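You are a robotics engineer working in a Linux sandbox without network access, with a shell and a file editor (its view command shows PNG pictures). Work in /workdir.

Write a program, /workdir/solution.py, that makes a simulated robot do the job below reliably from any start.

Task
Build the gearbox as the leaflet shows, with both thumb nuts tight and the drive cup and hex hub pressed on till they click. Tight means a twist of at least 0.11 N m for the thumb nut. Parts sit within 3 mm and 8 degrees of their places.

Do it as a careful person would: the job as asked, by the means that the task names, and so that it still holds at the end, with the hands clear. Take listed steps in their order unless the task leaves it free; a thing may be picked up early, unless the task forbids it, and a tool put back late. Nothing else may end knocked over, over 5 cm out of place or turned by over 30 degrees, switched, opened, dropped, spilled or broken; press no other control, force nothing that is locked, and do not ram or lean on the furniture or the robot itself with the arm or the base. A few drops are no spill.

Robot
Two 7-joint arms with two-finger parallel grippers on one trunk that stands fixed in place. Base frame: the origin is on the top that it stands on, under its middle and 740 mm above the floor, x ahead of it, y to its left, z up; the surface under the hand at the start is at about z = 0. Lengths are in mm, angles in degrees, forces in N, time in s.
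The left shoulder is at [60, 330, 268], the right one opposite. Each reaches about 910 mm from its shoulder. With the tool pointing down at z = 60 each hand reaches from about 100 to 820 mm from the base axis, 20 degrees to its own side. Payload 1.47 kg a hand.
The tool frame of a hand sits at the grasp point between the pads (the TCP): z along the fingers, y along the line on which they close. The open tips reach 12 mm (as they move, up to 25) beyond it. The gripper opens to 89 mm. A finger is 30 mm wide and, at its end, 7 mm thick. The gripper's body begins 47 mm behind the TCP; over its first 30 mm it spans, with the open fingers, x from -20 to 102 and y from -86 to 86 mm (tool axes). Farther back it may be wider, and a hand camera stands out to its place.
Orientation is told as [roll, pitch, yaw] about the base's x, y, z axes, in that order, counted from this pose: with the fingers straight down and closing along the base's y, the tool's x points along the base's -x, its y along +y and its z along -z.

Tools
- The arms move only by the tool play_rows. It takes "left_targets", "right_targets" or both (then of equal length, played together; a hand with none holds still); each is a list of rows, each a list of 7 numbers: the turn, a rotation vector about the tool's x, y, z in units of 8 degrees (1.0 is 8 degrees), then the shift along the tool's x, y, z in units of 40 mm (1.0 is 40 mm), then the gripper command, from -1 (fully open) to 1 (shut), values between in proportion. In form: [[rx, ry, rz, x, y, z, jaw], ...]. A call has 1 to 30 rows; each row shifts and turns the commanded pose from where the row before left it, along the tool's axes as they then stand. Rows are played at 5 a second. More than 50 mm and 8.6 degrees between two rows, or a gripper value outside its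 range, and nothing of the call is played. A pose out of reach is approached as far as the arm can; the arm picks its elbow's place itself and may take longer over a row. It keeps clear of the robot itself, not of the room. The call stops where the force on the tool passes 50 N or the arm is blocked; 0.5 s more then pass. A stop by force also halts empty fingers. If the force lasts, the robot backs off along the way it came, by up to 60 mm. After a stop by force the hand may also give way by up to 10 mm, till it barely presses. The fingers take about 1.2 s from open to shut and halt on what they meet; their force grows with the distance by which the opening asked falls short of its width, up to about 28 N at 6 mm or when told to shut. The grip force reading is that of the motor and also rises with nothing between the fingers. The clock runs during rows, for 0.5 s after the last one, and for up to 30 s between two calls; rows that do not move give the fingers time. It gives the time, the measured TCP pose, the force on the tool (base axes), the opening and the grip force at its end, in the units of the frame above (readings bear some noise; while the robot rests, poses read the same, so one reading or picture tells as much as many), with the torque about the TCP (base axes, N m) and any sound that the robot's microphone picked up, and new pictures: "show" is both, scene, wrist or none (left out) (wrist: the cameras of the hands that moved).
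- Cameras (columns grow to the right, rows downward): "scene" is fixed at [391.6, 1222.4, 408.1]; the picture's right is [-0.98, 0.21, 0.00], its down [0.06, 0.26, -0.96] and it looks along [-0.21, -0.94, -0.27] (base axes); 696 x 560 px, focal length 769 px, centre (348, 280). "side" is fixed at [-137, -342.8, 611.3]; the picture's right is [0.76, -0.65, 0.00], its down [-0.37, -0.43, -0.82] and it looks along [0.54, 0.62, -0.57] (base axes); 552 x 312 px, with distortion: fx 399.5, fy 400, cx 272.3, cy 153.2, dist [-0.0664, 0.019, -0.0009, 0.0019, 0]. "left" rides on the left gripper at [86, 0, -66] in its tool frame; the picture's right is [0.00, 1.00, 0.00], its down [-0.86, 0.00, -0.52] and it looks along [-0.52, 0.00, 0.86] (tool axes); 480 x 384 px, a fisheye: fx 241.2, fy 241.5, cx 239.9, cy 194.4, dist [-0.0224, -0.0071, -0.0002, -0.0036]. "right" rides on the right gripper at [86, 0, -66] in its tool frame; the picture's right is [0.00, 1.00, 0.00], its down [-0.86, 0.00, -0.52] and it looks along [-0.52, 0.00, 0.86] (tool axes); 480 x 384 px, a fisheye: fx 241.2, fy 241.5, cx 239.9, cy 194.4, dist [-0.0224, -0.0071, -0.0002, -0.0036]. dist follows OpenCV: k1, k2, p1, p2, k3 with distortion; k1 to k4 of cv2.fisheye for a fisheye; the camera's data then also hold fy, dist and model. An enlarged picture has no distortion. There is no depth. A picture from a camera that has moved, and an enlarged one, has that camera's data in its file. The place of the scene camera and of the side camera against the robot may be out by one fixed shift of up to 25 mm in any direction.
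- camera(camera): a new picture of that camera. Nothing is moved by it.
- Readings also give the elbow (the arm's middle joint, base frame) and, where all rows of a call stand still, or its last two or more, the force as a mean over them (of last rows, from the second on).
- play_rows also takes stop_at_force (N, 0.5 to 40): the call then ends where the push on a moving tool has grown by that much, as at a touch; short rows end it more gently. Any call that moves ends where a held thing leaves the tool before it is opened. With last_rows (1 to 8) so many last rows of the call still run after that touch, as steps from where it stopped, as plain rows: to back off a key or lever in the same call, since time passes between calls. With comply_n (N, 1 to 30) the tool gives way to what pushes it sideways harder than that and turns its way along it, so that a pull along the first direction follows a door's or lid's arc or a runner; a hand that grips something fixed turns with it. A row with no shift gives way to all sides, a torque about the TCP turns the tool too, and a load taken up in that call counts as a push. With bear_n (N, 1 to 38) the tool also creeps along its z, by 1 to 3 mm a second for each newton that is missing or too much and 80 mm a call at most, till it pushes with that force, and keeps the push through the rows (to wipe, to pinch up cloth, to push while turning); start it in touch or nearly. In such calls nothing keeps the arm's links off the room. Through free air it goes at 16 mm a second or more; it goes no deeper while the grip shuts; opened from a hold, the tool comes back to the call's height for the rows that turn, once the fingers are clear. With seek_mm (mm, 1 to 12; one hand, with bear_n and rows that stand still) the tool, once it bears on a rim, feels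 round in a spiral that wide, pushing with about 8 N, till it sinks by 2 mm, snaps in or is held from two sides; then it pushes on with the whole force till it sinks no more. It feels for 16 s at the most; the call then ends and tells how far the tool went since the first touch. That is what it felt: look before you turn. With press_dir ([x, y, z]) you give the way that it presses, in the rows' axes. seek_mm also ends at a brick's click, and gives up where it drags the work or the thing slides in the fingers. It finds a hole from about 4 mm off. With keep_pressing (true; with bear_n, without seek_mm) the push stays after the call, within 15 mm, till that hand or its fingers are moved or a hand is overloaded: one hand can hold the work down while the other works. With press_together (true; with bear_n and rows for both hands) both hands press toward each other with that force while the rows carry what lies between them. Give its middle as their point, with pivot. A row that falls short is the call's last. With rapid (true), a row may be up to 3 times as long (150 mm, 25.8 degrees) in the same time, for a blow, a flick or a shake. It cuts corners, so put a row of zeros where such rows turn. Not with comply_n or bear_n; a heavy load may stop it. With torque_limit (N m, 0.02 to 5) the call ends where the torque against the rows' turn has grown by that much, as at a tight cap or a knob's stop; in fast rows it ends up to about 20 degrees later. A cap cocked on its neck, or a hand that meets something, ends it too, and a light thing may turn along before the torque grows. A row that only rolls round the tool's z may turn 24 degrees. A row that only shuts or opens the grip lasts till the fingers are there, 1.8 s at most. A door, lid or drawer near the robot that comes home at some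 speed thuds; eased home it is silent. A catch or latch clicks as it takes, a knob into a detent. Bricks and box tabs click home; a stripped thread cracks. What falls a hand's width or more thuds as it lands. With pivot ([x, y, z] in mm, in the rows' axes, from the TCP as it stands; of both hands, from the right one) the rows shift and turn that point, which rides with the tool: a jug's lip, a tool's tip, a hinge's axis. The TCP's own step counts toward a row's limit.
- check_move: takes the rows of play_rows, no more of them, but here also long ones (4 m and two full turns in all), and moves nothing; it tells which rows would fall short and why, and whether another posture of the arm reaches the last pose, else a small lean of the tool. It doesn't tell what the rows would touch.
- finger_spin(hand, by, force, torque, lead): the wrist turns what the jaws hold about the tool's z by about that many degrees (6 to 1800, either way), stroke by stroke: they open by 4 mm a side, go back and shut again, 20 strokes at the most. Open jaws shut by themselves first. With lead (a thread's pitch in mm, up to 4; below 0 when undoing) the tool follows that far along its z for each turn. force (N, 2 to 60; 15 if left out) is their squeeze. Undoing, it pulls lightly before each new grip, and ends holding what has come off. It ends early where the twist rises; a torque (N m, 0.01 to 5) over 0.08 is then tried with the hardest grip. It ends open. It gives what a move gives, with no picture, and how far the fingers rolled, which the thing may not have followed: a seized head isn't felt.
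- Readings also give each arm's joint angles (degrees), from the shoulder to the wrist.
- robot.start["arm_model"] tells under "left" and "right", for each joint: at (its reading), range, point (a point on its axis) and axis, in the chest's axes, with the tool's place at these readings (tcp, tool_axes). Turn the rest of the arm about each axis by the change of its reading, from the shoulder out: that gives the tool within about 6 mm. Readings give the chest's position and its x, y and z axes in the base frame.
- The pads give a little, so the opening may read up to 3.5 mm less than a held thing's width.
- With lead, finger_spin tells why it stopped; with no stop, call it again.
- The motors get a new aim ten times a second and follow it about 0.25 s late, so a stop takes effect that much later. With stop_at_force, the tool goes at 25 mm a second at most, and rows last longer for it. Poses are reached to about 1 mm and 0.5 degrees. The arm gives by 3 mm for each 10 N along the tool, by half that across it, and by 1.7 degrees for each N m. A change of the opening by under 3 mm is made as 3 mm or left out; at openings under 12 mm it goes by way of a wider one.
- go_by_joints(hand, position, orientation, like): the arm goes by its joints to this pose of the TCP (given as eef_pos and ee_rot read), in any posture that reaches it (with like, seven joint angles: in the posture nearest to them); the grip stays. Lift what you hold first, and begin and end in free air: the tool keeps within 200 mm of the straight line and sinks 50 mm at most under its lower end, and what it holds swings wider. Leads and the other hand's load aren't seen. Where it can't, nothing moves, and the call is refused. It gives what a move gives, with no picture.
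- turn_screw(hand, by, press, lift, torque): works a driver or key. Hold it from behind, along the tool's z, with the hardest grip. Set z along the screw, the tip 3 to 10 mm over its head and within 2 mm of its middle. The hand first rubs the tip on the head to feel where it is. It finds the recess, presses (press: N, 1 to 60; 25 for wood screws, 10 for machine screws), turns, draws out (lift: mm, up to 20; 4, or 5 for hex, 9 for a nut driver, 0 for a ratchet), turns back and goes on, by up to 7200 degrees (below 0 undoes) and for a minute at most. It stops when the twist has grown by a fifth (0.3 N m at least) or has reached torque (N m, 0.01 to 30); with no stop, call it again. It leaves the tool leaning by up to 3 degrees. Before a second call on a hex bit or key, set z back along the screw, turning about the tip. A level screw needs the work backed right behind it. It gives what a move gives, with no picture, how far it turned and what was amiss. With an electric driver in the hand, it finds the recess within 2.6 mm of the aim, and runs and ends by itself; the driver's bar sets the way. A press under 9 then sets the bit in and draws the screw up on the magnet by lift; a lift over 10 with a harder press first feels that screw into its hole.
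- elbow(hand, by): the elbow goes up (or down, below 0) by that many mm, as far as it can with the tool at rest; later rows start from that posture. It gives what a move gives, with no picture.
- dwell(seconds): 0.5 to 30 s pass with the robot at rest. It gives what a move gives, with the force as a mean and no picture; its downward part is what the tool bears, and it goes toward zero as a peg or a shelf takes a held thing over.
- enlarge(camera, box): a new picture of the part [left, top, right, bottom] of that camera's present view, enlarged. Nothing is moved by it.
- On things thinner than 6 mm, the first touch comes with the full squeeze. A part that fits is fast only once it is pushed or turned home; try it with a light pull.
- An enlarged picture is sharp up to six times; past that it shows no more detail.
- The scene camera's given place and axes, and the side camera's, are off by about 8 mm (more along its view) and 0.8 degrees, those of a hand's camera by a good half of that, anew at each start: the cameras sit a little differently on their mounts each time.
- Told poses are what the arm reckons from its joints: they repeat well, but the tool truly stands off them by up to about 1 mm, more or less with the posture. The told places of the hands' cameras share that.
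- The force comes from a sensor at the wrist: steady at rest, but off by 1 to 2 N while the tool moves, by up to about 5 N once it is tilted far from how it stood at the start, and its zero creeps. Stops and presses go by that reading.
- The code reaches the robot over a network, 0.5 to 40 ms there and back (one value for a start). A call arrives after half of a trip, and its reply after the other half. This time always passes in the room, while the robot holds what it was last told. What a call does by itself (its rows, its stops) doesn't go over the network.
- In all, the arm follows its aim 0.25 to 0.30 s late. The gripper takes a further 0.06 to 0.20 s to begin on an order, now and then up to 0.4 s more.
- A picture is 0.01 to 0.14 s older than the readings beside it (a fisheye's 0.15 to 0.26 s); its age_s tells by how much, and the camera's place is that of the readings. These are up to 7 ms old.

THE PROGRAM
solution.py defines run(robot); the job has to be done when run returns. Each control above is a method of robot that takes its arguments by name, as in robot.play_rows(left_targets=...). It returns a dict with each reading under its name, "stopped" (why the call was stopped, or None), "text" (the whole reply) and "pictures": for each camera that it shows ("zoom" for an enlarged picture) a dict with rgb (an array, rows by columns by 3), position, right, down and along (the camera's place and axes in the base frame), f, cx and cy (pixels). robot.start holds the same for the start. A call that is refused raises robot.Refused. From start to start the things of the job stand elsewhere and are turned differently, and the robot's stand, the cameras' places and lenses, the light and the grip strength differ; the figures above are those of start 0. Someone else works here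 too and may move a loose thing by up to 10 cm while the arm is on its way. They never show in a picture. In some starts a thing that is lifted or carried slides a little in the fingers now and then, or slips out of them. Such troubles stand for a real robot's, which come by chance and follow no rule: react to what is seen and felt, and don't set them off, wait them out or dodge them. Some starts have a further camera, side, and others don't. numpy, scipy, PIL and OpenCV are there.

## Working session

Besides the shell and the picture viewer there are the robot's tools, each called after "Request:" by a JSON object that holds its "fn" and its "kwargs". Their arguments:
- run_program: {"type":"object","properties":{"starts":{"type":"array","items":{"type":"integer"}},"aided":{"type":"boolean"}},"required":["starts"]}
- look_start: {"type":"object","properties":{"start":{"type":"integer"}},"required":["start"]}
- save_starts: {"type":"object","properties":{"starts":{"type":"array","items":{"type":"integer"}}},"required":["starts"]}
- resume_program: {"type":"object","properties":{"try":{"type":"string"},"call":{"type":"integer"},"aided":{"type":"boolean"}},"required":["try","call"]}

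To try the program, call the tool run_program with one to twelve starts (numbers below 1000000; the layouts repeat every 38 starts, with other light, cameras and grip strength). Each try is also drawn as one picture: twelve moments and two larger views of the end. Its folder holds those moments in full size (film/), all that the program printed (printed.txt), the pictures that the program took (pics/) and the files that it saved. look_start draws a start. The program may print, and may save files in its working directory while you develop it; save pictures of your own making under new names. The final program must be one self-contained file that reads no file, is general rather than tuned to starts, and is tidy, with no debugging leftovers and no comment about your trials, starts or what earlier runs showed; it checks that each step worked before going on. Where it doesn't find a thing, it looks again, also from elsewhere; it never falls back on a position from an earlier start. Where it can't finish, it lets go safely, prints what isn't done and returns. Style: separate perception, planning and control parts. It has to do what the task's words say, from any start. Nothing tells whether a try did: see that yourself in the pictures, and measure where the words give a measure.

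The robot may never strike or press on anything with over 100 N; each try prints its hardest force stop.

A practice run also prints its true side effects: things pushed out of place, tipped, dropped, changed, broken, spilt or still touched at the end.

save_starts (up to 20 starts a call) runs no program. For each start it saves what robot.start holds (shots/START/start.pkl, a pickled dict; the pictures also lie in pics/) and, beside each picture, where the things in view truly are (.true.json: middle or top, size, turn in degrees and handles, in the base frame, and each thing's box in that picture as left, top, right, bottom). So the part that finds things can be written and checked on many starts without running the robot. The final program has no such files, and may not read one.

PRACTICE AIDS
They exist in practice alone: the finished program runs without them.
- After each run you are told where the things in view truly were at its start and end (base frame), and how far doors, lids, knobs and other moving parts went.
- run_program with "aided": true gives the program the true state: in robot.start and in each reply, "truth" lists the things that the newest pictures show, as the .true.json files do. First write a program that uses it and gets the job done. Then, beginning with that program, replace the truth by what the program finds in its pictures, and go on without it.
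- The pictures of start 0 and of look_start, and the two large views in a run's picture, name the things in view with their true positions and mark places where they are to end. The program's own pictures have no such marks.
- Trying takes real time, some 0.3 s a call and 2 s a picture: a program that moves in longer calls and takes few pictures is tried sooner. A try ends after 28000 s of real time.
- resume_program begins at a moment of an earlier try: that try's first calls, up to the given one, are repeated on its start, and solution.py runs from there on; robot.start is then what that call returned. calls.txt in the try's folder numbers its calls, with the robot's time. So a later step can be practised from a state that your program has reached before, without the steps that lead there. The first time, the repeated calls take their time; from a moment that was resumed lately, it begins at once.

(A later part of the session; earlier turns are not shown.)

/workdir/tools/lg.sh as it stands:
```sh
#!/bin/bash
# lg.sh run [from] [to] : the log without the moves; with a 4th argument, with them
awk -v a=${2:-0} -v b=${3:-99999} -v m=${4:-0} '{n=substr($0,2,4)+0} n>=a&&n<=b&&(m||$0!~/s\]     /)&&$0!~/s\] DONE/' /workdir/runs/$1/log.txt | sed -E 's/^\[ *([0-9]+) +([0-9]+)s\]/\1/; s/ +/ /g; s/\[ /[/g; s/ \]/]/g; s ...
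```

Request:
{"fn": "run_program", "kwargs": {"starts": [38,47]}}

```text
start 38: the program ran to its end; ended at 635 s after 506 calls; force stops 0; side effects: none; picture: runs/023_start38/film.png
truly, at the start (base frame, mm): gearbox base middle [304.0, 238.0, 27.0], turned -77.0 degrees; skate bearing middle [199.0, 475.0, 17.0], turned -66.0 degrees; skate bearing middle [216.0, 437.0, 17.0], turned -66.0 degrees; skate bearing middle [233.0, 398.0, 17.0], turned -66.0 degrees; skate bearing middle [237.0, 492.0, 17.0], turned -66.0 degrees; skate bearing middle [254.0, 454.0, 17.0], turned -66.0 degrees; skate bearing middle [271.0, 415.0, 17.0], turned -66.0 degrees; input gear middle [224.0, 185.0, 28.0], turned 62.0 degrees; cluster gear middle [390.0, 162.0, 21.0], turned 3.0 degrees; output gear middle [406.0, 245.0, 28.0], turned -132.0 degrees; gearbox cover middle [400.0, 378.0, 16.0], turned 10.0 degrees; thumb nut middle [558.0, -24.0, 7.0], turned 44.0 degrees; thumb nut middle [117.0, 134.0, 7.0], turned 76.0 degrees; drive cup middle [172.0, 337.0, 8.0], turned -54.0 degrees; hex hub middle [449.0, 100.0, 8.0], turned 61.0 degrees; leaflet middle [618.0, 232.0, 133.0], turned -87.0 degrees
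truly, at the end (base frame, mm): gearbox base middle [277.0, 249.0, 27.0], turned -140.0 degrees; skate bearing middle [199.0, 475.0, 17.0], turned -66.0 degrees; skate bearing middle [256.0, 232.0, 9.0], turned 171.0 degrees; skate bearing middle [303.0, 271.0, 9.0], turned -170.0 degrees; skate bearing middle [237.0, 492.0, 17.0], turned -66.0 degrees; skate bearing middle [254.0, 454.0, 17.0], turned -66.0 degrees; skate bearing middle [280.0, 251.0, 9.0], turned 174.0 degrees; input gear middle [303.0, 271.0, 33.0], turned 60.0 degrees; cluster gear middle [280.0, 251.0, 26.0], turned -75.0 degrees; output gear middle [255.0, 232.0, 33.0], turned -148.0 degrees; gearbox cover middle [277.0, 249.0, 26.0], turned -140.0 degrees; thumb nut middle [558.0, -24.0, 7.0], turned 44.0 degrees; thumb nut middle [326.0, 290.0, 49.0], turned -75.0 degrees; drive cup middle [172.0, 337.0, 8.0], turned -54.0 degrees; hex hub middle [449.0, 100.0, 8.0], turned 61.0 degrees; filament spool middle [584.0, -432.0, 96.0], turned 50.0 degrees
1799s 506 calls; 6 troubles; take the hands away: the right arm fell short Not done: tighten the IN thumb nut; fit the OUT thumb nut; tighten the OUT thumb nut; fit the IN bearing in th

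start 47: the program ran to its end; ended at 272 s after 209 calls; force stops 0; side effects: none; picture: runs/023_start47/film.png
truly, at the start (base frame, mm): gearbox base middle [222.0, -91.0, 27.0], turned -171.0 degrees; skate bearing middle [301.0, 124.0, 17.0], turned -73.0 degrees; skate bearing middle [313.0, 84.0, 17.0], turned -73.0 degrees; skate bearing middle [325.0, 44.0, 17.0], turned -73.0 degrees; skate bearing middle [341.0, 136.0, 17.0], turned -73.0 degrees; skate bearing middle [353.0, 96.0, 17.0], turned -73.0 degrees; skate bearing middle [365.0, 56.0, 17.0], turned -73.0 degrees; input gear middle [325.0, -223.0, 28.0], turned -73.0 degrees; cluster gear middle [478.0, -115.0, 21.0], turned -44.0 degrees; output gear middle [389.0, -299.0, 28.0], turned 9.0 degrees; gearbox cover middle [176.0, 76.0, 16.0], turned 126.0 degrees; thumb nut middle [328.0, -327.0, 7.0], turned 175.0 degrees; thumb nut middle [174.0, -298.0, 7.0], turned 23.0 degrees; drive cup middle [380.0, -44.0, 8.0], turned -11.0 degrees; hex hub middle [367.0, -92.0, 8.0], turned 14.0 degrees; leaflet middle [630.0, -69.0, 133.0], turned -90.0 degrees
truly, at the end (base frame, mm): gearbox base middle [223.0, -90.0, 27.0], turned -171.0 degrees; skate bearing middle [301.0, 124.0, 17.0], turned -74.0 degrees; skate bearing middle [226.0, -89.0, 9.0], turned -57.0 degrees; skate bearing middle [256.0, -85.0, 9.0], turned -118.0 degrees; skate bearing middle [341.0, 136.0, 17.0], turned -74.0 degrees; skate bearing middle [353.0, 96.0, 17.0], turned -74.0 degrees; skate bearing middle [194.0, -95.0, 9.0], turned -163.0 degrees; input gear middle [256.0, -85.0, 33.0], turned -57.0 degrees; cluster gear middle [226.0, -90.0, 26.0], turned 46.0 degrees; output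 gear middle [194.0, -95.0, 33.0], turned 53.0 degrees; gearbox cover middle [223.0, -90.0, 26.0], turned -171.0 degrees; thumb nut middle [328.0, -327.0, 7.0], turned 175.0 degrees; thumb nut middle [285.0, -80.0, 54.0], turned 9.0 degrees; drive cup middle [380.0, -44.0, 8.0], turned -11.0 degrees; hex hub middle [367.0, -92.0, 8.0], turned 14.0 degrees; shock body middle [300.0, 570.0, 75.0], turned -90.0 degrees
368s 209 calls; 4 troubles; tighten the IN thumb nut: a move of the right arm was refused: it found no way there; nothing moved Not done: tighten the IN thumb nut; fit the OUT thumb nut; tighten the OUT thumb nut; fit the IN bearing in th
```

```bash
cd /workdir && echo 47; bash tools/lg.sh 023_start47 | grep -E "PRINT|REFUSED|STEP tight" | cut -c1-250; bash tools/lg.sh 023_start47 190 209 1; echo 38; bash tools/lg.sh 023_start38 | grep -E "PRINT|REFUSED|STEP|close_on the (thumb|gearbox)" | cut -c1-200
```

```text
47
201 STEP tighten the IN thumb nut
203 REFUSED go_by_joints {'hand': 'right', 'position': [164.85979889930545, -110.85851919115092, 144.27336205738487], 'orientation': [0.24538979749138012, 60.606179956139
203 PRINT tighten the IN thumb nut: a move of the right arm was refused: it found no way there; nothing moved
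204 REFUSED go_by_joints {'hand': 'right', 'position': [164.85979889930545, -110.85851919115092, 144.27336205738487], 'orientation': [0.24538979749138012, 60.606179956139
204 PRINT tighten the IN thumb nut: a move of the right arm was refused: it found no way there; nothing moved
205 REFUSED go_by_joints {'hand': 'right', 'position': [164.85979889930545, -110.85851919115092, 144.27336205738487], 'orientation': [0.24538979749138012, 60.606179956139
205 PRINT tighten the IN thumb nut: a move of the right arm was refused: it found no way there; nothing moved
206 REFUSED go_by_joints {'hand': 'right', 'position': [164.85979889930545, -110.85851919115092, 144.27336205738487], 'orientation': [0.24538979749138012, 60.606179956139
206 PRINT tighten the IN thumb nut: a move of the right arm was refused: it found no way there; nothing moved
209 PRINT Not done: tighten the IN thumb nut; fit the OUT thumb nut; tighten the OUT thumb nut; fit the IN bearing in the cover; fit the middle bearing in the cover; fit 
190 go_by r [328.6 -79.1 159.6] [-0.3 -29.9 -179.8] w 17.6 F [-0.2 -0.5 -0.7] Tz 0.01 3s 
192 load thumb nut 0.80 raw/used [-0.1 -0.2 1.2] [0.4 -0.1 0.7] 0.3
193 measure base r 0.66 [226.1 -88.2 -0.2] t0.5 h-170.3 moved [-0.3 0.6 0.3]
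194 play_ r 3 [284.8 -78.7 160.3] [-0.3 -29.8 -179.8] w 17.6 F [-0.1 -0.8 -0.8] Tz -0.02 2s 
195 play_ r 16 {'saf': 3.0} [284.2 -78.0 90.2] [-0.2 -29.9 -179.9] w 17.6 F [-0.2 -0.4 -0.7] Tz 0.02 5s 
196 play_ r 6 {'saf': 3.0} [284.5 -78.4 85.2] [-0.2 -29.8 -179.9] w 17.6 F [0.0 -0.5 -0.8] Tz 0.01 3s stopped in row 6 (right hand): FORCE; the 
197 play_ r 3 {'saf': 4.5} [284.4 -79.1 80.6] [-0.8 -29.7 -179.7] w 17.6 F [0.0 -0.6 -0.6] Tz -0.03 3s 
197 lower IN thumb nut True foot 47.1
198 play_ r 1 [284.4 -79.1 80.6] [-0.8 -29.7 -179.7] w 25.0 F [-0.1 -1.0 -0.3] Tz -0.03 2s 
199 play_ r 6 [284.6 -79.4 155.7] [-0.8 -29.7 -179.6] w 25.0 F [-0.2 -0.4 -0.9] Tz 0.02 2s 
200 measure base r 0.64 [224.9 -88.2 -0.3] t0.6 h-170.3 moved [-1.2 -0.1 -0.1]
201 seated IN thumb nut 47.67 0.72 [-0.1 -0.4 47.7] t0.2
201 STEP tighten the IN thumb nut
202 play_ r 1 [284.5 -79.4 155.6] [-0.8 -29.7 -179.6] w 18.9 F [-0.4 -0.4 -0.8] Tz 0.02 1s 
203 REFUSED go_by_joints {'hand': 'right', 'position': [164.85979889930545, -110.85851919115092, 144.27336205738487], 'orientation': [0.24538979749138012, 60.606179956139
203 PRINT tighten the IN thumb nut: a move of the right arm was refused: it found no way there; nothing moved
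204 REFUSED go_by_joints {'hand': 'right', 'position': [164.85979889930545, -110.85851919115092, 144.27336205738487], 'orientation': [0.24538979749138012, 60.606179956139
204 PRINT tighten the IN thumb nut: a move of the right arm was refused: it found no way there; nothing moved
205 REFUSED go_by_joints {'hand': 'right', 'position': [164.85979889930545, -110.85851919115092, 144.27336205738487], 'orientation': [0.24538979749138012, 60.606179956139
205 PRINT tighten the IN thumb nut: a move of the right arm was refused: it found no way there; nothing moved
206 REFUSED go_by_joints {'hand': 'right', 'position': [164.85979889930545, -110.85851919115092, 144.27336205738487], 'orientation': [0.24538979749138012, 60.606179956139
206 PRINT tighten the IN thumb nut: a move of the right arm was refused: it found no way there; nothing moved
206 GIVEN UP tighten the IN thumb nut
206 STEP take the hands away
207 go_by r [403.3 -364.5 250.5] [-4.2 -14.2 152.1] w 18.9 F [0.2 -0.1 -0.6] Tz 0.01 3s 
208 go_by r [225.2 -616.0 350.3] [-0.1 0.1 119.9] w 18.9 F [0.2 -0.4 0.] Tz 0.0 3s 
209 PRINT Not done: tighten the IN thumb nut; fit the OUT thumb nut; tighten the OUT thumb nut; fit the IN bearing in the cover; fit the middle bearing in the cover; fit 
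38
2 STEP find the kit
71 STEP bring the base within both hands' reach
71 STEP fit the IN bearing in the base
91 STEP fit the middle bearing in the base
109 STEP fit the OUT bearing in the base
127 STEP fit the input gear
144 STEP fit the cluster gear
163 STEP fit the output gear
180 STEP fit the cover
200 STEP fit the IN thumb nut
204 close_on the thumb nut left [122.6 132.5 29.2] lean 15 cost 1.9
218 STEP tighten the IN thumb nut
224 close_on the gearbox right [319.6 174.4 72.8] lean 35 cost 1.8
230 close_on the thumb nut left [291.6 297.4 77.4] lean 0 cost 0.7
387 PRINT tighten the IN thumb nut: the fingers shut to 0.0 mm on the thumb nut
391 PRINT tighten the IN thumb nut: the right arm fell short
399 PRINT tighten the IN thumb nut: the base is not where it was
402 close_on the gearbox right [270.5 179.5 73.3] lean 35 cost 1.9
408 close_on the thumb nut left [339.8 285.1 77.9] lean 0 cost 0.5
410 PRINT tighten the IN thumb nut: stopped in row 1 (left hand): the held thing left the tool
420 close_on the gearbox right [270.5 179.4 73.2] lean 35 cost 2.0
426 close_on the thumb nut left [340.5 285.3 76.9] lean 0 cost 0.5
497 PRINT tighten the IN thumb nut: stopped in row 4 (left hand): the held thing left the tool
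497 STEP take the hands away
501 PRINT take the hands away: the right arm fell short
506 PRINT Not done: tighten the IN thumb nut; fit the OUT thumb nut; tighten the OUT thumb nut; fit the IN bearing in the cover; fit the middle bearing in the cover; fit 
```

```bash
cd /workdir && bash tools/lg.sh 023_start38 218 262 1 | cut -c1-150; echo ...;  bash tools/lg.sh 023_start38 355 412 1 | cut -c1-190
```

```text
218 seated IN thumb nut 47.34 0.66 [0.1 -0.2 47.3] t0.4
218 STEP tighten the IN thumb nut
219 play_ r 1 [389.5 -329.8 350.3] [0.1 0.1 179.9] w 19.6 F [0.2 -0.1 0.3] Tz 0.01 2s 
220 go_by l [224.8 615.8 350.] [0.1 -0.2 -120.] w 24.8 F [-0.1 0.1 -0.3] Tz 0.0 3s 
222 go_by r [321.4 174.7 147.9] [-0.6 35.3 -32.4] w 19.6 F [-0.4 0.1 -0.7] Tz 0.02 3s 
224 measure base r 0.58 [303.3 240.0 0.2] t0.2 h-77.0 moved [-1.6 0.5 -0.3]
224 close_on the gearbox right [319.6 174.4 72.8] lean 35 cost 1.8
225 play_ r 17 {'saf': 5} [319.1 173.6 73.3] [-0.1 35.1 -32.3] w 19.6 F [-0.6 -0.1 -0.8] Tz 0.0 5s 
226 play_ r 1 [319.7 174.3 73.2] [0.4 34.8 -31.9] w 4.8 F [-1.2 -0.3 -0.5] Tz 0.01 4s 
227 play_ l 1 [224.8 615.8 349.9] [0.0 -0.2 -120.1] w 22.0 F [-0.2 0.0 -0.2] Tz 0.01 4s 
228 go_by l [291.8 297.9 152.3] [0.3 0.1 -36.2] w 22.0 F [-0.1 0.2 0.] Tz 0.01 15s 
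230 measure base l 0.63 [304.5 239.1 -0.1] t0.3 h-77.6 moved [1.2 -0.9 -0.3]
230 close_on the thumb nut left [291.6 297.4 77.4] lean 0 cost 0.7
231 play_ l 17 {'saf': 5} [291.4 297.1 76.7] [0.2 0.1 -36.2] w 22.0 F [0.0 -0.4 -0.1] Tz 0.01 17s 
232 play_ l 1 [291.0 297.5 77.6] [0.2 0.1 -36.2] w 18.0 F [-0.3 0.1 0.1] Tz 0.0 4s 
233 play_ l 10 {'torque_limit': 0.1} [291.8 297.8 76.9] [0.0 -0.1 107.7] w 18.0 F [-0.2 4.1 0.] Tz 0.02 17s 
234 play_ l 1 [291.9 297.1 76.9] [0.0 -0.1 108.] w 22.0 F [-0.4 0.0 -0.2] Tz 0.0 5s 
235 play_ l 5 [291.9 297.9 79.1] [0.2 0.3 136.5] w 22.0 F [0.0 0.2 0.1] Tz 0.0 5s 
236 play_ l 8 [291.4 297.5 78.9] [-0.1 0.1 -35.7] w 22.0 F [-0.2 -0.4 0.] Tz 0.0 10s 
237 play_ l 1 [291.8 297.4 76.7] [-0.1 0.0 -36.4] w 22.0 F [-0.4 -0.1 -0.2] Tz 0.0 3s 
238 play_ l 1 [291.8 297.4 76.6] [0.2 -0.1 -36.4] w 18.0 F [-0.6 0.2 -0.3] Tz 0.0 4s 
239 play_ l 10 {'torque_limit': 0.1} [291.8 298.2 76.3] [0.0 -0.1 107.2] w 18.0 F [-0.6 2.8 -0.1] Tz 0.03 18s 
240 play_ l 1 [292.0 297.3 77.4] [-0.1 0.4 107.6] w 22.0 F [-0.3 -0.5 0.] Tz 0.0 5s 
241 play_ l 5 [291.4 297.6 77.6] [-0.1 -0.1 136.] w 22.0 F [-0.2 -0.2 -0.2] Tz 0.0 6s 
242 play_ l 8 [291.4 297.7 77.7] [0.1 0.2 -35.7] w 22.0 F [0.2 -0.3 0.2] Tz 0.01 7s 
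243 play_ l 1 [291.4 297.7 77.7] [0.1 0.2 -36.] w 22.0 F [0.0 -0.4 0.] Tz 0.0 3s 
244 play_ l 1 [291.4 297.8 77.7] [0.1 0.2 -36.5] w 18.0 F [0.0 0.0 -0.2] Tz 0.01 5s 
245 play_ l 10 {'torque_limit': 0.1} [291.7 298.1 77.3] [-0.1 0.0 107.5] w 18.0 F [-0.5 0.9 -0.2] Tz 0.0 14s 
246 play_ l 1 [292.3 297.4 77.4] [-0.1 0.0 107.6] w 22.0 F [0.1 -0.2 -0.3] Tz 0.0 3s 
247 play_ l 5 [291.1 297.8 78.4] [-0.1 -0.1 136.3] w 22.0 F [-0.1 -0.5 0.1] Tz 0.01 7s 
248 play_ l 8 [291.1 297.8 78.4] [0.0 0.0 -35.6] w 22.0 F [-0.1 -0.2 0.3] Tz 0.01 8s 
249 play_ l 1 [291.3 296.7 77.3] [0.0 0.0 -36.3] w 22.0 F [-0.2 -0.4 0.1] Tz 0.01 3s 
250 play_ l 1 [291.4 296.8 77.3] [0.0 0.0 -36.3] w 17.6 F [0.2 0.2 0.] Tz 0.01 6s 
251 play_ l 10 {'torque_limit': 0.1} [291.1 297.7 77.3] [-0.1 -0.3 107.5] w 17.6 F [-0.7 3.8 0.1] Tz 0.02 17s 
252 play_ l 1 [291.5 296.8 77.4] [-0.2 0.2 108.] w 21.6 F [-0.2 -0.5 -0.1] Tz 0.01 3s 
253 play_ l 5 [292.0 297.8 78.7] [0.1 -0.4 136.3] w 21.6 F [-0.2 -0.5 -0.1] Tz 0.0 4s 
254 play_ l 8 [291.3 297.8 78.9] [0.1 0.4 -35.9] w 21.6 F [-0.2 -0.6 -0.2] Tz 0.0 7s 
255 play_ l 1 [291.8 297.7 77.3] [-0.2 -0.1 -36.] w 21.6 F [-0.1 -0.5 0.1] Tz 0.0 2s 
256 play_ l 1 [291.7 297.7 77.2] [-0.2 -0.1 -36.] w 17.6 F [-0.4 -0.4 -0.2] Tz 0.0 4s 
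257 play_ l 10 {'torque_limit': 0.1} [291.8 298.1 76.8] [0.1 -0.2 107.5] w 17.6 F [-0.9 3.6 0.1] Tz 0.02 14s 
258 play_ l 1 [292.1 296.8 76.8] [0.0 0.2 107.6] w 21.6 F [-0.3 -0.3 -0.3] Tz 0.01 3s 
259 play_ l 5 [291.7 298.1 78.5] [-0.1 -0.1 137.] w 21.6 F [0.0 -0.4 -0.2] Tz 0.0 6s 
260 play_ l 8 [291.7 298.2 78.4] [0.0 0.1 -35.6] w 21.6 F [-0.2 -0.4 0.2] Tz 0.02 8s 
261 play_ l 1 [292.1 297.1 77.3] [0.0 0.1 -36.3] w 21.6 F [0.0 -0.2 -0.4] Tz 0.01 2s 
262 play_ l 1 [292.1 297.2 77.4] [0.0 0.1 -36.3] w 18.0 F [0.1 -0.1 -0.2] Tz 0.01 4s 
...
355 play_ l 5 {'torque_limit': 0.1} [305.1 300.7 77.3] [0.5 0.9 -153.4] w 17.2 F [-1.1 -0.4 0.4] Tz -0.13 3s stopped in row 2 (left hand): the torque grew by the amount a
356 dwell l [305.0 300.7 77.3] [0.4 0.8 -153.3] w 17.2 F [-1.9 -0.4 0.4] Tz -0.09 3s 
357 play_ l 5 {'torque_limit': 0.1} [305.7 301.2 77.3] [0.5 0.8 -158.7] w 17.2 F [-0.9 -0.1 0.1] Tz -0.1 4s stopped in row 2 (left hand): the torque grew by the amount as
358 dwell l [305.7 301.2 77.3] [0.5 0.8 -158.7] w 17.2 F [-1.3 0.1 -0.1] Tz -0.06 3s 
359 play_ l 5 {'torque_limit': 0.1} [306.3 301.1 77.1] [0.5 0.9 -162.1] w 17.6 F [-1.5 -0.4 0.2] Tz -0.11 4s stopped in row 2 (left hand): the torque grew by the amount a
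360 dwell l [306.2 300.9 77.1] [0.5 0.9 -162.1] w 17.6 F [-1.0 -0.4 0.] Tz -0.05 4s 
361 play_ l 4 {'torque_limit': 0.1} [306.6 300.8 77.] [0.5 0.9 -165.3] w 17.6 F [-1.6 -1.2 0.3] Tz -0.13 5s stopped in row 2 (left hand): the torque grew by the amount as
362 dwell l [306.5 300.7 77.] [0.5 0.9 -165.3] w 17.6 F [-0.9 -0.6 -0.2] Tz -0.02 4s 
363 play_ l 4 {'torque_limit': 0.1} [306.8 300.9 76.9] [0.5 0.9 -168.2] w 17.6 F [-1.3 -0.5 0.] Tz -0.13 4s stopped in row 2 (left hand): the torque grew by the amount as
364 dwell l [306.8 300.7 76.9] [0.5 0.9 -168.1] w 17.6 F [-1.0 -0.5 -0.1] Tz -0.06 4s 
365 play_ l 4 {'torque_limit': 0.1} [307.3 301.0 76.9] [0.5 1.0 -172.4] w 17.6 F [-1.2 -0.7 0.2] Tz -0.15 4s stopped in row 2 (left hand): the torque grew by the amount a
366 dwell l [307.1 300.8 76.9] [0.5 1.0 -172.3] w 17.6 F [-1.2 -1.3 -0.3] Tz -0.08 3s 
367 play_ l 4 {'torque_limit': 0.1} [307.7 300.9 76.8] [0.5 1.0 -175.9] w 17.2 F [-1.0 -1.1 -0.3] Tz -0.12 3s stopped in row 2 (left hand): the torque grew by the amount 
368 dwell l [307.7 300.8 76.8] [0.5 1.0 -175.8] w 17.2 F [-1.5 -1.2 -0.4] Tz -0.08 3s 
369 play_ l 4 {'torque_limit': 0.1} [308.7 300.9 76.7] [0.5 1.1 -179.5] w 17.6 F [-0.5 -0.5 -0.3] Tz -0.06 4s stopped in row 2 (left hand): the torque grew by the amount 
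370 dwell l [308.7 300.9 76.7] [0.5 1.1 -179.5] w 17.6 F [-1.2 -0.5 -0.3] Tz -0.06 4s 
371 play_ l 4 {'torque_limit': 0.1} [309.2 301.1 76.5] [0.6 1.2 177.1] w 17.6 F [-0.9 -0.3 -0.6] Tz -0.06 3s stopped in row 2 (left hand): the torque grew by the amount a
372 dwell l [309.3 301.1 76.5] [0.6 1.2 177.1] w 17.6 F [-0.9 -0.3 -0.1] Tz -0.03 6s 
373 play_ l 4 {'torque_limit': 0.1} [310.2 300.8 76.7] [0.6 1.3 174.4] w 17.6 F [-0.6 0.3 -0.5] Tz -0.05 5s stopped in row 2 (left hand): the torque grew by the amount as
374 dwell l [310.2 300.8 76.7] [0.6 1.2 174.5] w 17.6 F [-0.8 0.2 -0.5] Tz -0.04 6s 
375 play_ l 3 {'torque_limit': 0.1} [310.7 300.6 76.6] [0.5 1.3 171.1] w 17.2 F [-1.4 -0.9 -0.4] Tz -0.1 5s stopped in row 2 (left hand): the torque grew by the amount as
376 dwell l [310.7 300.6 76.6] [0.5 1.3 171.1] w 17.2 F [-2.0 -1.9 -0.3] Tz -0.09 6s 
377 play_ l 3 {'torque_limit': 0.1} [313.7 302.4 77.7] [-0.3 1.7 150.3] w 0.0 F [-0.3 0.1 -0.5] Tz 0.02 4s stopped in row 3 (left hand): the torque grew by the amount ask
378 dwell l [313.4 302.4 77.5] [-0.2 1.7 150.2] w 0.0 F [-0.1 -0.3 -0.5] Tz 0.01 4s 
379 play_ l 3 {'torque_limit': 0.1} [314.0 303.1 77.9] [-1.3 1.4 107.2] w 0.0 F [-0.2 0.3 -0.1] Tz 0.02 5s stopped in row 3 (left hand): the torque grew by the amount ask
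380 dwell l [314.0 303.1 78.] [-1.4 1.3 107.2] w 0.0 F [0.0 0.5 0.3] Tz 0.03 5s 
381 play_ l 1 {'torque_limit': 0.1} [315.3 303.7 78.5] [-1.4 1.4 105.5] w 0.0 F [0.1 0.1 -0.2] Tz 0.01 5s stopped in row 1 (left hand): the torque grew by the amount aske
382 dwell l [315.3 303.8 78.4] [-1.4 1.2 105.5] w 0.0 F [-0.4 0.3 -0.1] Tz 0.01 4s 
383 play_ l 1 [315.3 303.8 78.3] [-1.4 1.2 105.5] w 22.0 F [-0.1 0.1 -0.3] Tz 0.02 4s 
384 play_ l 2 [291.6 297.6 78.9] [0.2 0.1 117.4] w 22.0 F [1.1 2.6 -0.3] Tz 0.23 3s 
385 play_ l 9 [291.9 297.2 78.7] [0.1 0.0 -35.8] w 22.0 F [-0.3 -0.3 -0.4] Tz 0.02 8s 
386 play_ l 1 [291.8 297.0 77.5] [0.0 0.1 -36.] w 22.0 F [0.0 -0.3 -0.5] Tz 0.02 3s 
387 play_ l 1 [291.8 297.0 77.4] [0.0 0.1 -36.1] w 0.0 F [0.1 -0.2 0.] Tz 0.01 4s 
387 PRINT tighten the IN thumb nut: the fingers shut to 0.0 mm on the thumb nut
388 play_ l 1 [291.7 297.0 77.4] [0.0 0.1 -36.1] w 16.0 F [0.0 -0.2 -0.6] Tz 0.02 3s 
389 play_ l 6 [291.6 297.8 152.5] [0.0 0.1 -36.] w 16.0 F [0.0 -0.1 -0.5] Tz 0.02 5s 
390 play_ r 1 [271.4 180.4 73.3] [0.1 34.9 -32.1] w 16.0 F [-1.0 0.4 0.2] Tz 0.02 3s 
391 play_ r 6 [271.4 180.5 148.] [0.1 34.9 -32.1] w 16.0 F [-0.5 0.2 -0.9] Tz 0.01 3s 
391 PRINT tighten the IN thumb nut: the right arm fell short
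392 play_ r 1 [271.4 180.5 147.8] [0.1 34.9 -32.1] w 18.8 F [-0.7 0.2 -1.] Tz 0.0 2s 
393 go_by l [224.3 616.1 350.1] [0.2 0.2 -119.7] w 16.0 F [-0.1 0.1 -0.4] Tz 0.02 3s 
394 dwell l [224.8 615.8 349.9] [0.2 0.2 -119.8] w 16.0 F [0.1 0.2 -0.6] Tz 0.01 1s 
395 play_ r 2 [320.1 173.0 147.3] [0.3 35.4 -32.4] w 18.8 F [-0.6 0.4 -1.] Tz 0.02 1s 
396 dwell r [319.9 173.0 147.3] [0.4 35.3 -32.4] w 18.8 F [-0.7 0.2 -1.] Tz 0.0 1s 
397 measure base r 0.20 [306.1 236.6 -0.] t0.1 h-82.4 moved [1.7 -2.5 0.1]
399 identify base r [301.6 231.5] 0.66 [306.2 236.1 0.9] t0.2 h-123.1 cpu 2
399 PRINT tighten the IN thumb nut: the base is not where it was
400 go_by r [270.8 178.6 149.5] [-0.2 35.2 -78.2] w 18.8 F [-0.8 -0.4 -1.5] Tz -0.09 3s 
401 dwell r [270.9 179.0 148.5] [-0.2 35.1 -78.1] w 18.8 F [-0.8 -0.4 -1.3] Tz -0.08 1s 
402 measure base r 0.62 [306.7 236.6 0.6] t0.4 h-123.1 moved [0.5 0.5 -0.3]
402 close_on the gearbox right [270.5 179.5 73.3] lean 35 cost 1.9
403 play_ r 17 {'saf': 5} [270.8 179.4 74.1] [0.6 34.8 -77.7] w 18.8 F [-0.8 -0.6 -1.1] Tz -0.08 4s 
404 play_ r 1 [270.9 179.4 73.9] [0.6 34.8 -77.7] w 4.8 F [-0.6 -0.5 -1.3] Tz -0.07 3s 
405 play_ l 1 [224.8 615.8 349.8] [0.2 0.2 -119.8] w 22.0 F [0.0 -0.1 -0.3] Tz 0.01 6s 
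406 go_by l [339.0 285.7 152.7] [0.1 -0.2 -35.9] w 22.0 F [0.1 0.0 -0.4] Tz 0.02 12s 
407 dwell l [339.2 286.1 152.7] [0.1 -0.2 -35.9] w 22.0 F [0.0 0.1 -0.7] Tz 0.02 3s 
408 measure base l 0.63 [307.4 234.8 -0.2] t0.4 h-123.2 moved [0.7 -1.9 -0.8]
408 close_on the thumb nut left [339.8 285.1 77.9] lean 0 cost 0.5
409 play_ l 17 {'saf': 5} [339.5 285.0 78.2] [0.1 -0.1 -35.9] w 22.0 F [-0.4 0.1 -0.2] Tz 0.02 17s 
410 play_ l 1 [339.8 284.7 80.4] [0.0 -0.1 -35.9] w 0.0 F [-0.1 -0.2 0.2] Tz 0.02 8s stopped in row 1 (left hand): the held thing left the tool
410 PRINT tighten the IN thumb nut: stopped in row 1 (left hand): the held thing left the tool
411 play_ l 1 [339.9 284.7 80.8] [0.1 -0.1 -35.9] w 16.0 F [0.0 -0.2 0.8] Tz 0.01 6s 
412 play_ l 6 [339.8 284.9 154.9] [0.1 -0.1 -35.9] w 16.0 F [-0.3 0.0 -0.6] Tz 0.01 7s 
```

```bash
cd /workdir && ls && wc -l src/*.py && cat tools/b.sh tools/lg.sh
```

```text
old
pics
runs
shots
solution.py
src
start0
tools
v
   121 src/00_head.py
   264 src/10_solids.py
   184 src/15_kit.py
   137 src/17_body.py
   227 src/20_view.py
    57 src/25_chart.py
   131 src/27_bench.py
   280 src/30_eyes.py
   540 src/40_plan.py
   160 src/50_arm.py
   438 src/60_job.py
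  2539 total
#!/bin/bash
# b.sh final | b.sh SKIP_NUTS UNTIL
cd /workdir
if [ "$1" = final ]; then cat src/*.py > solution.py
else cat src/*.py > solution.py; echo "SKIP_NUTS, UNTIL = $1, ${2:-0}" >> solution.py; cat tools/dev_tail.py >> solution.py; fi
python -c "import solution"; date
#!/bin/bash
# lg.sh run [from] [to] : the log without the moves; with a 4th argument, with them
awk -v a=${2:-0} -v b=${3:-99999} -v m=${4:-0} '{n=substr($0,2,4)+0} n>=a&&n<=b&&(m||$0!~/s\]     /)&&$0!~/s\] DONE/' /workdir/runs/$1/log.txt | sed -E 's/^\[ *([0-9]+) +([0-9]+)s\]/\1/; s/ +/ /g; s/\[ /[/g; s/ \]/]/g; s/stop_at_force/saf/; s/\. /.0 /g; s/; the comm.*//' | cut -c1-170
```

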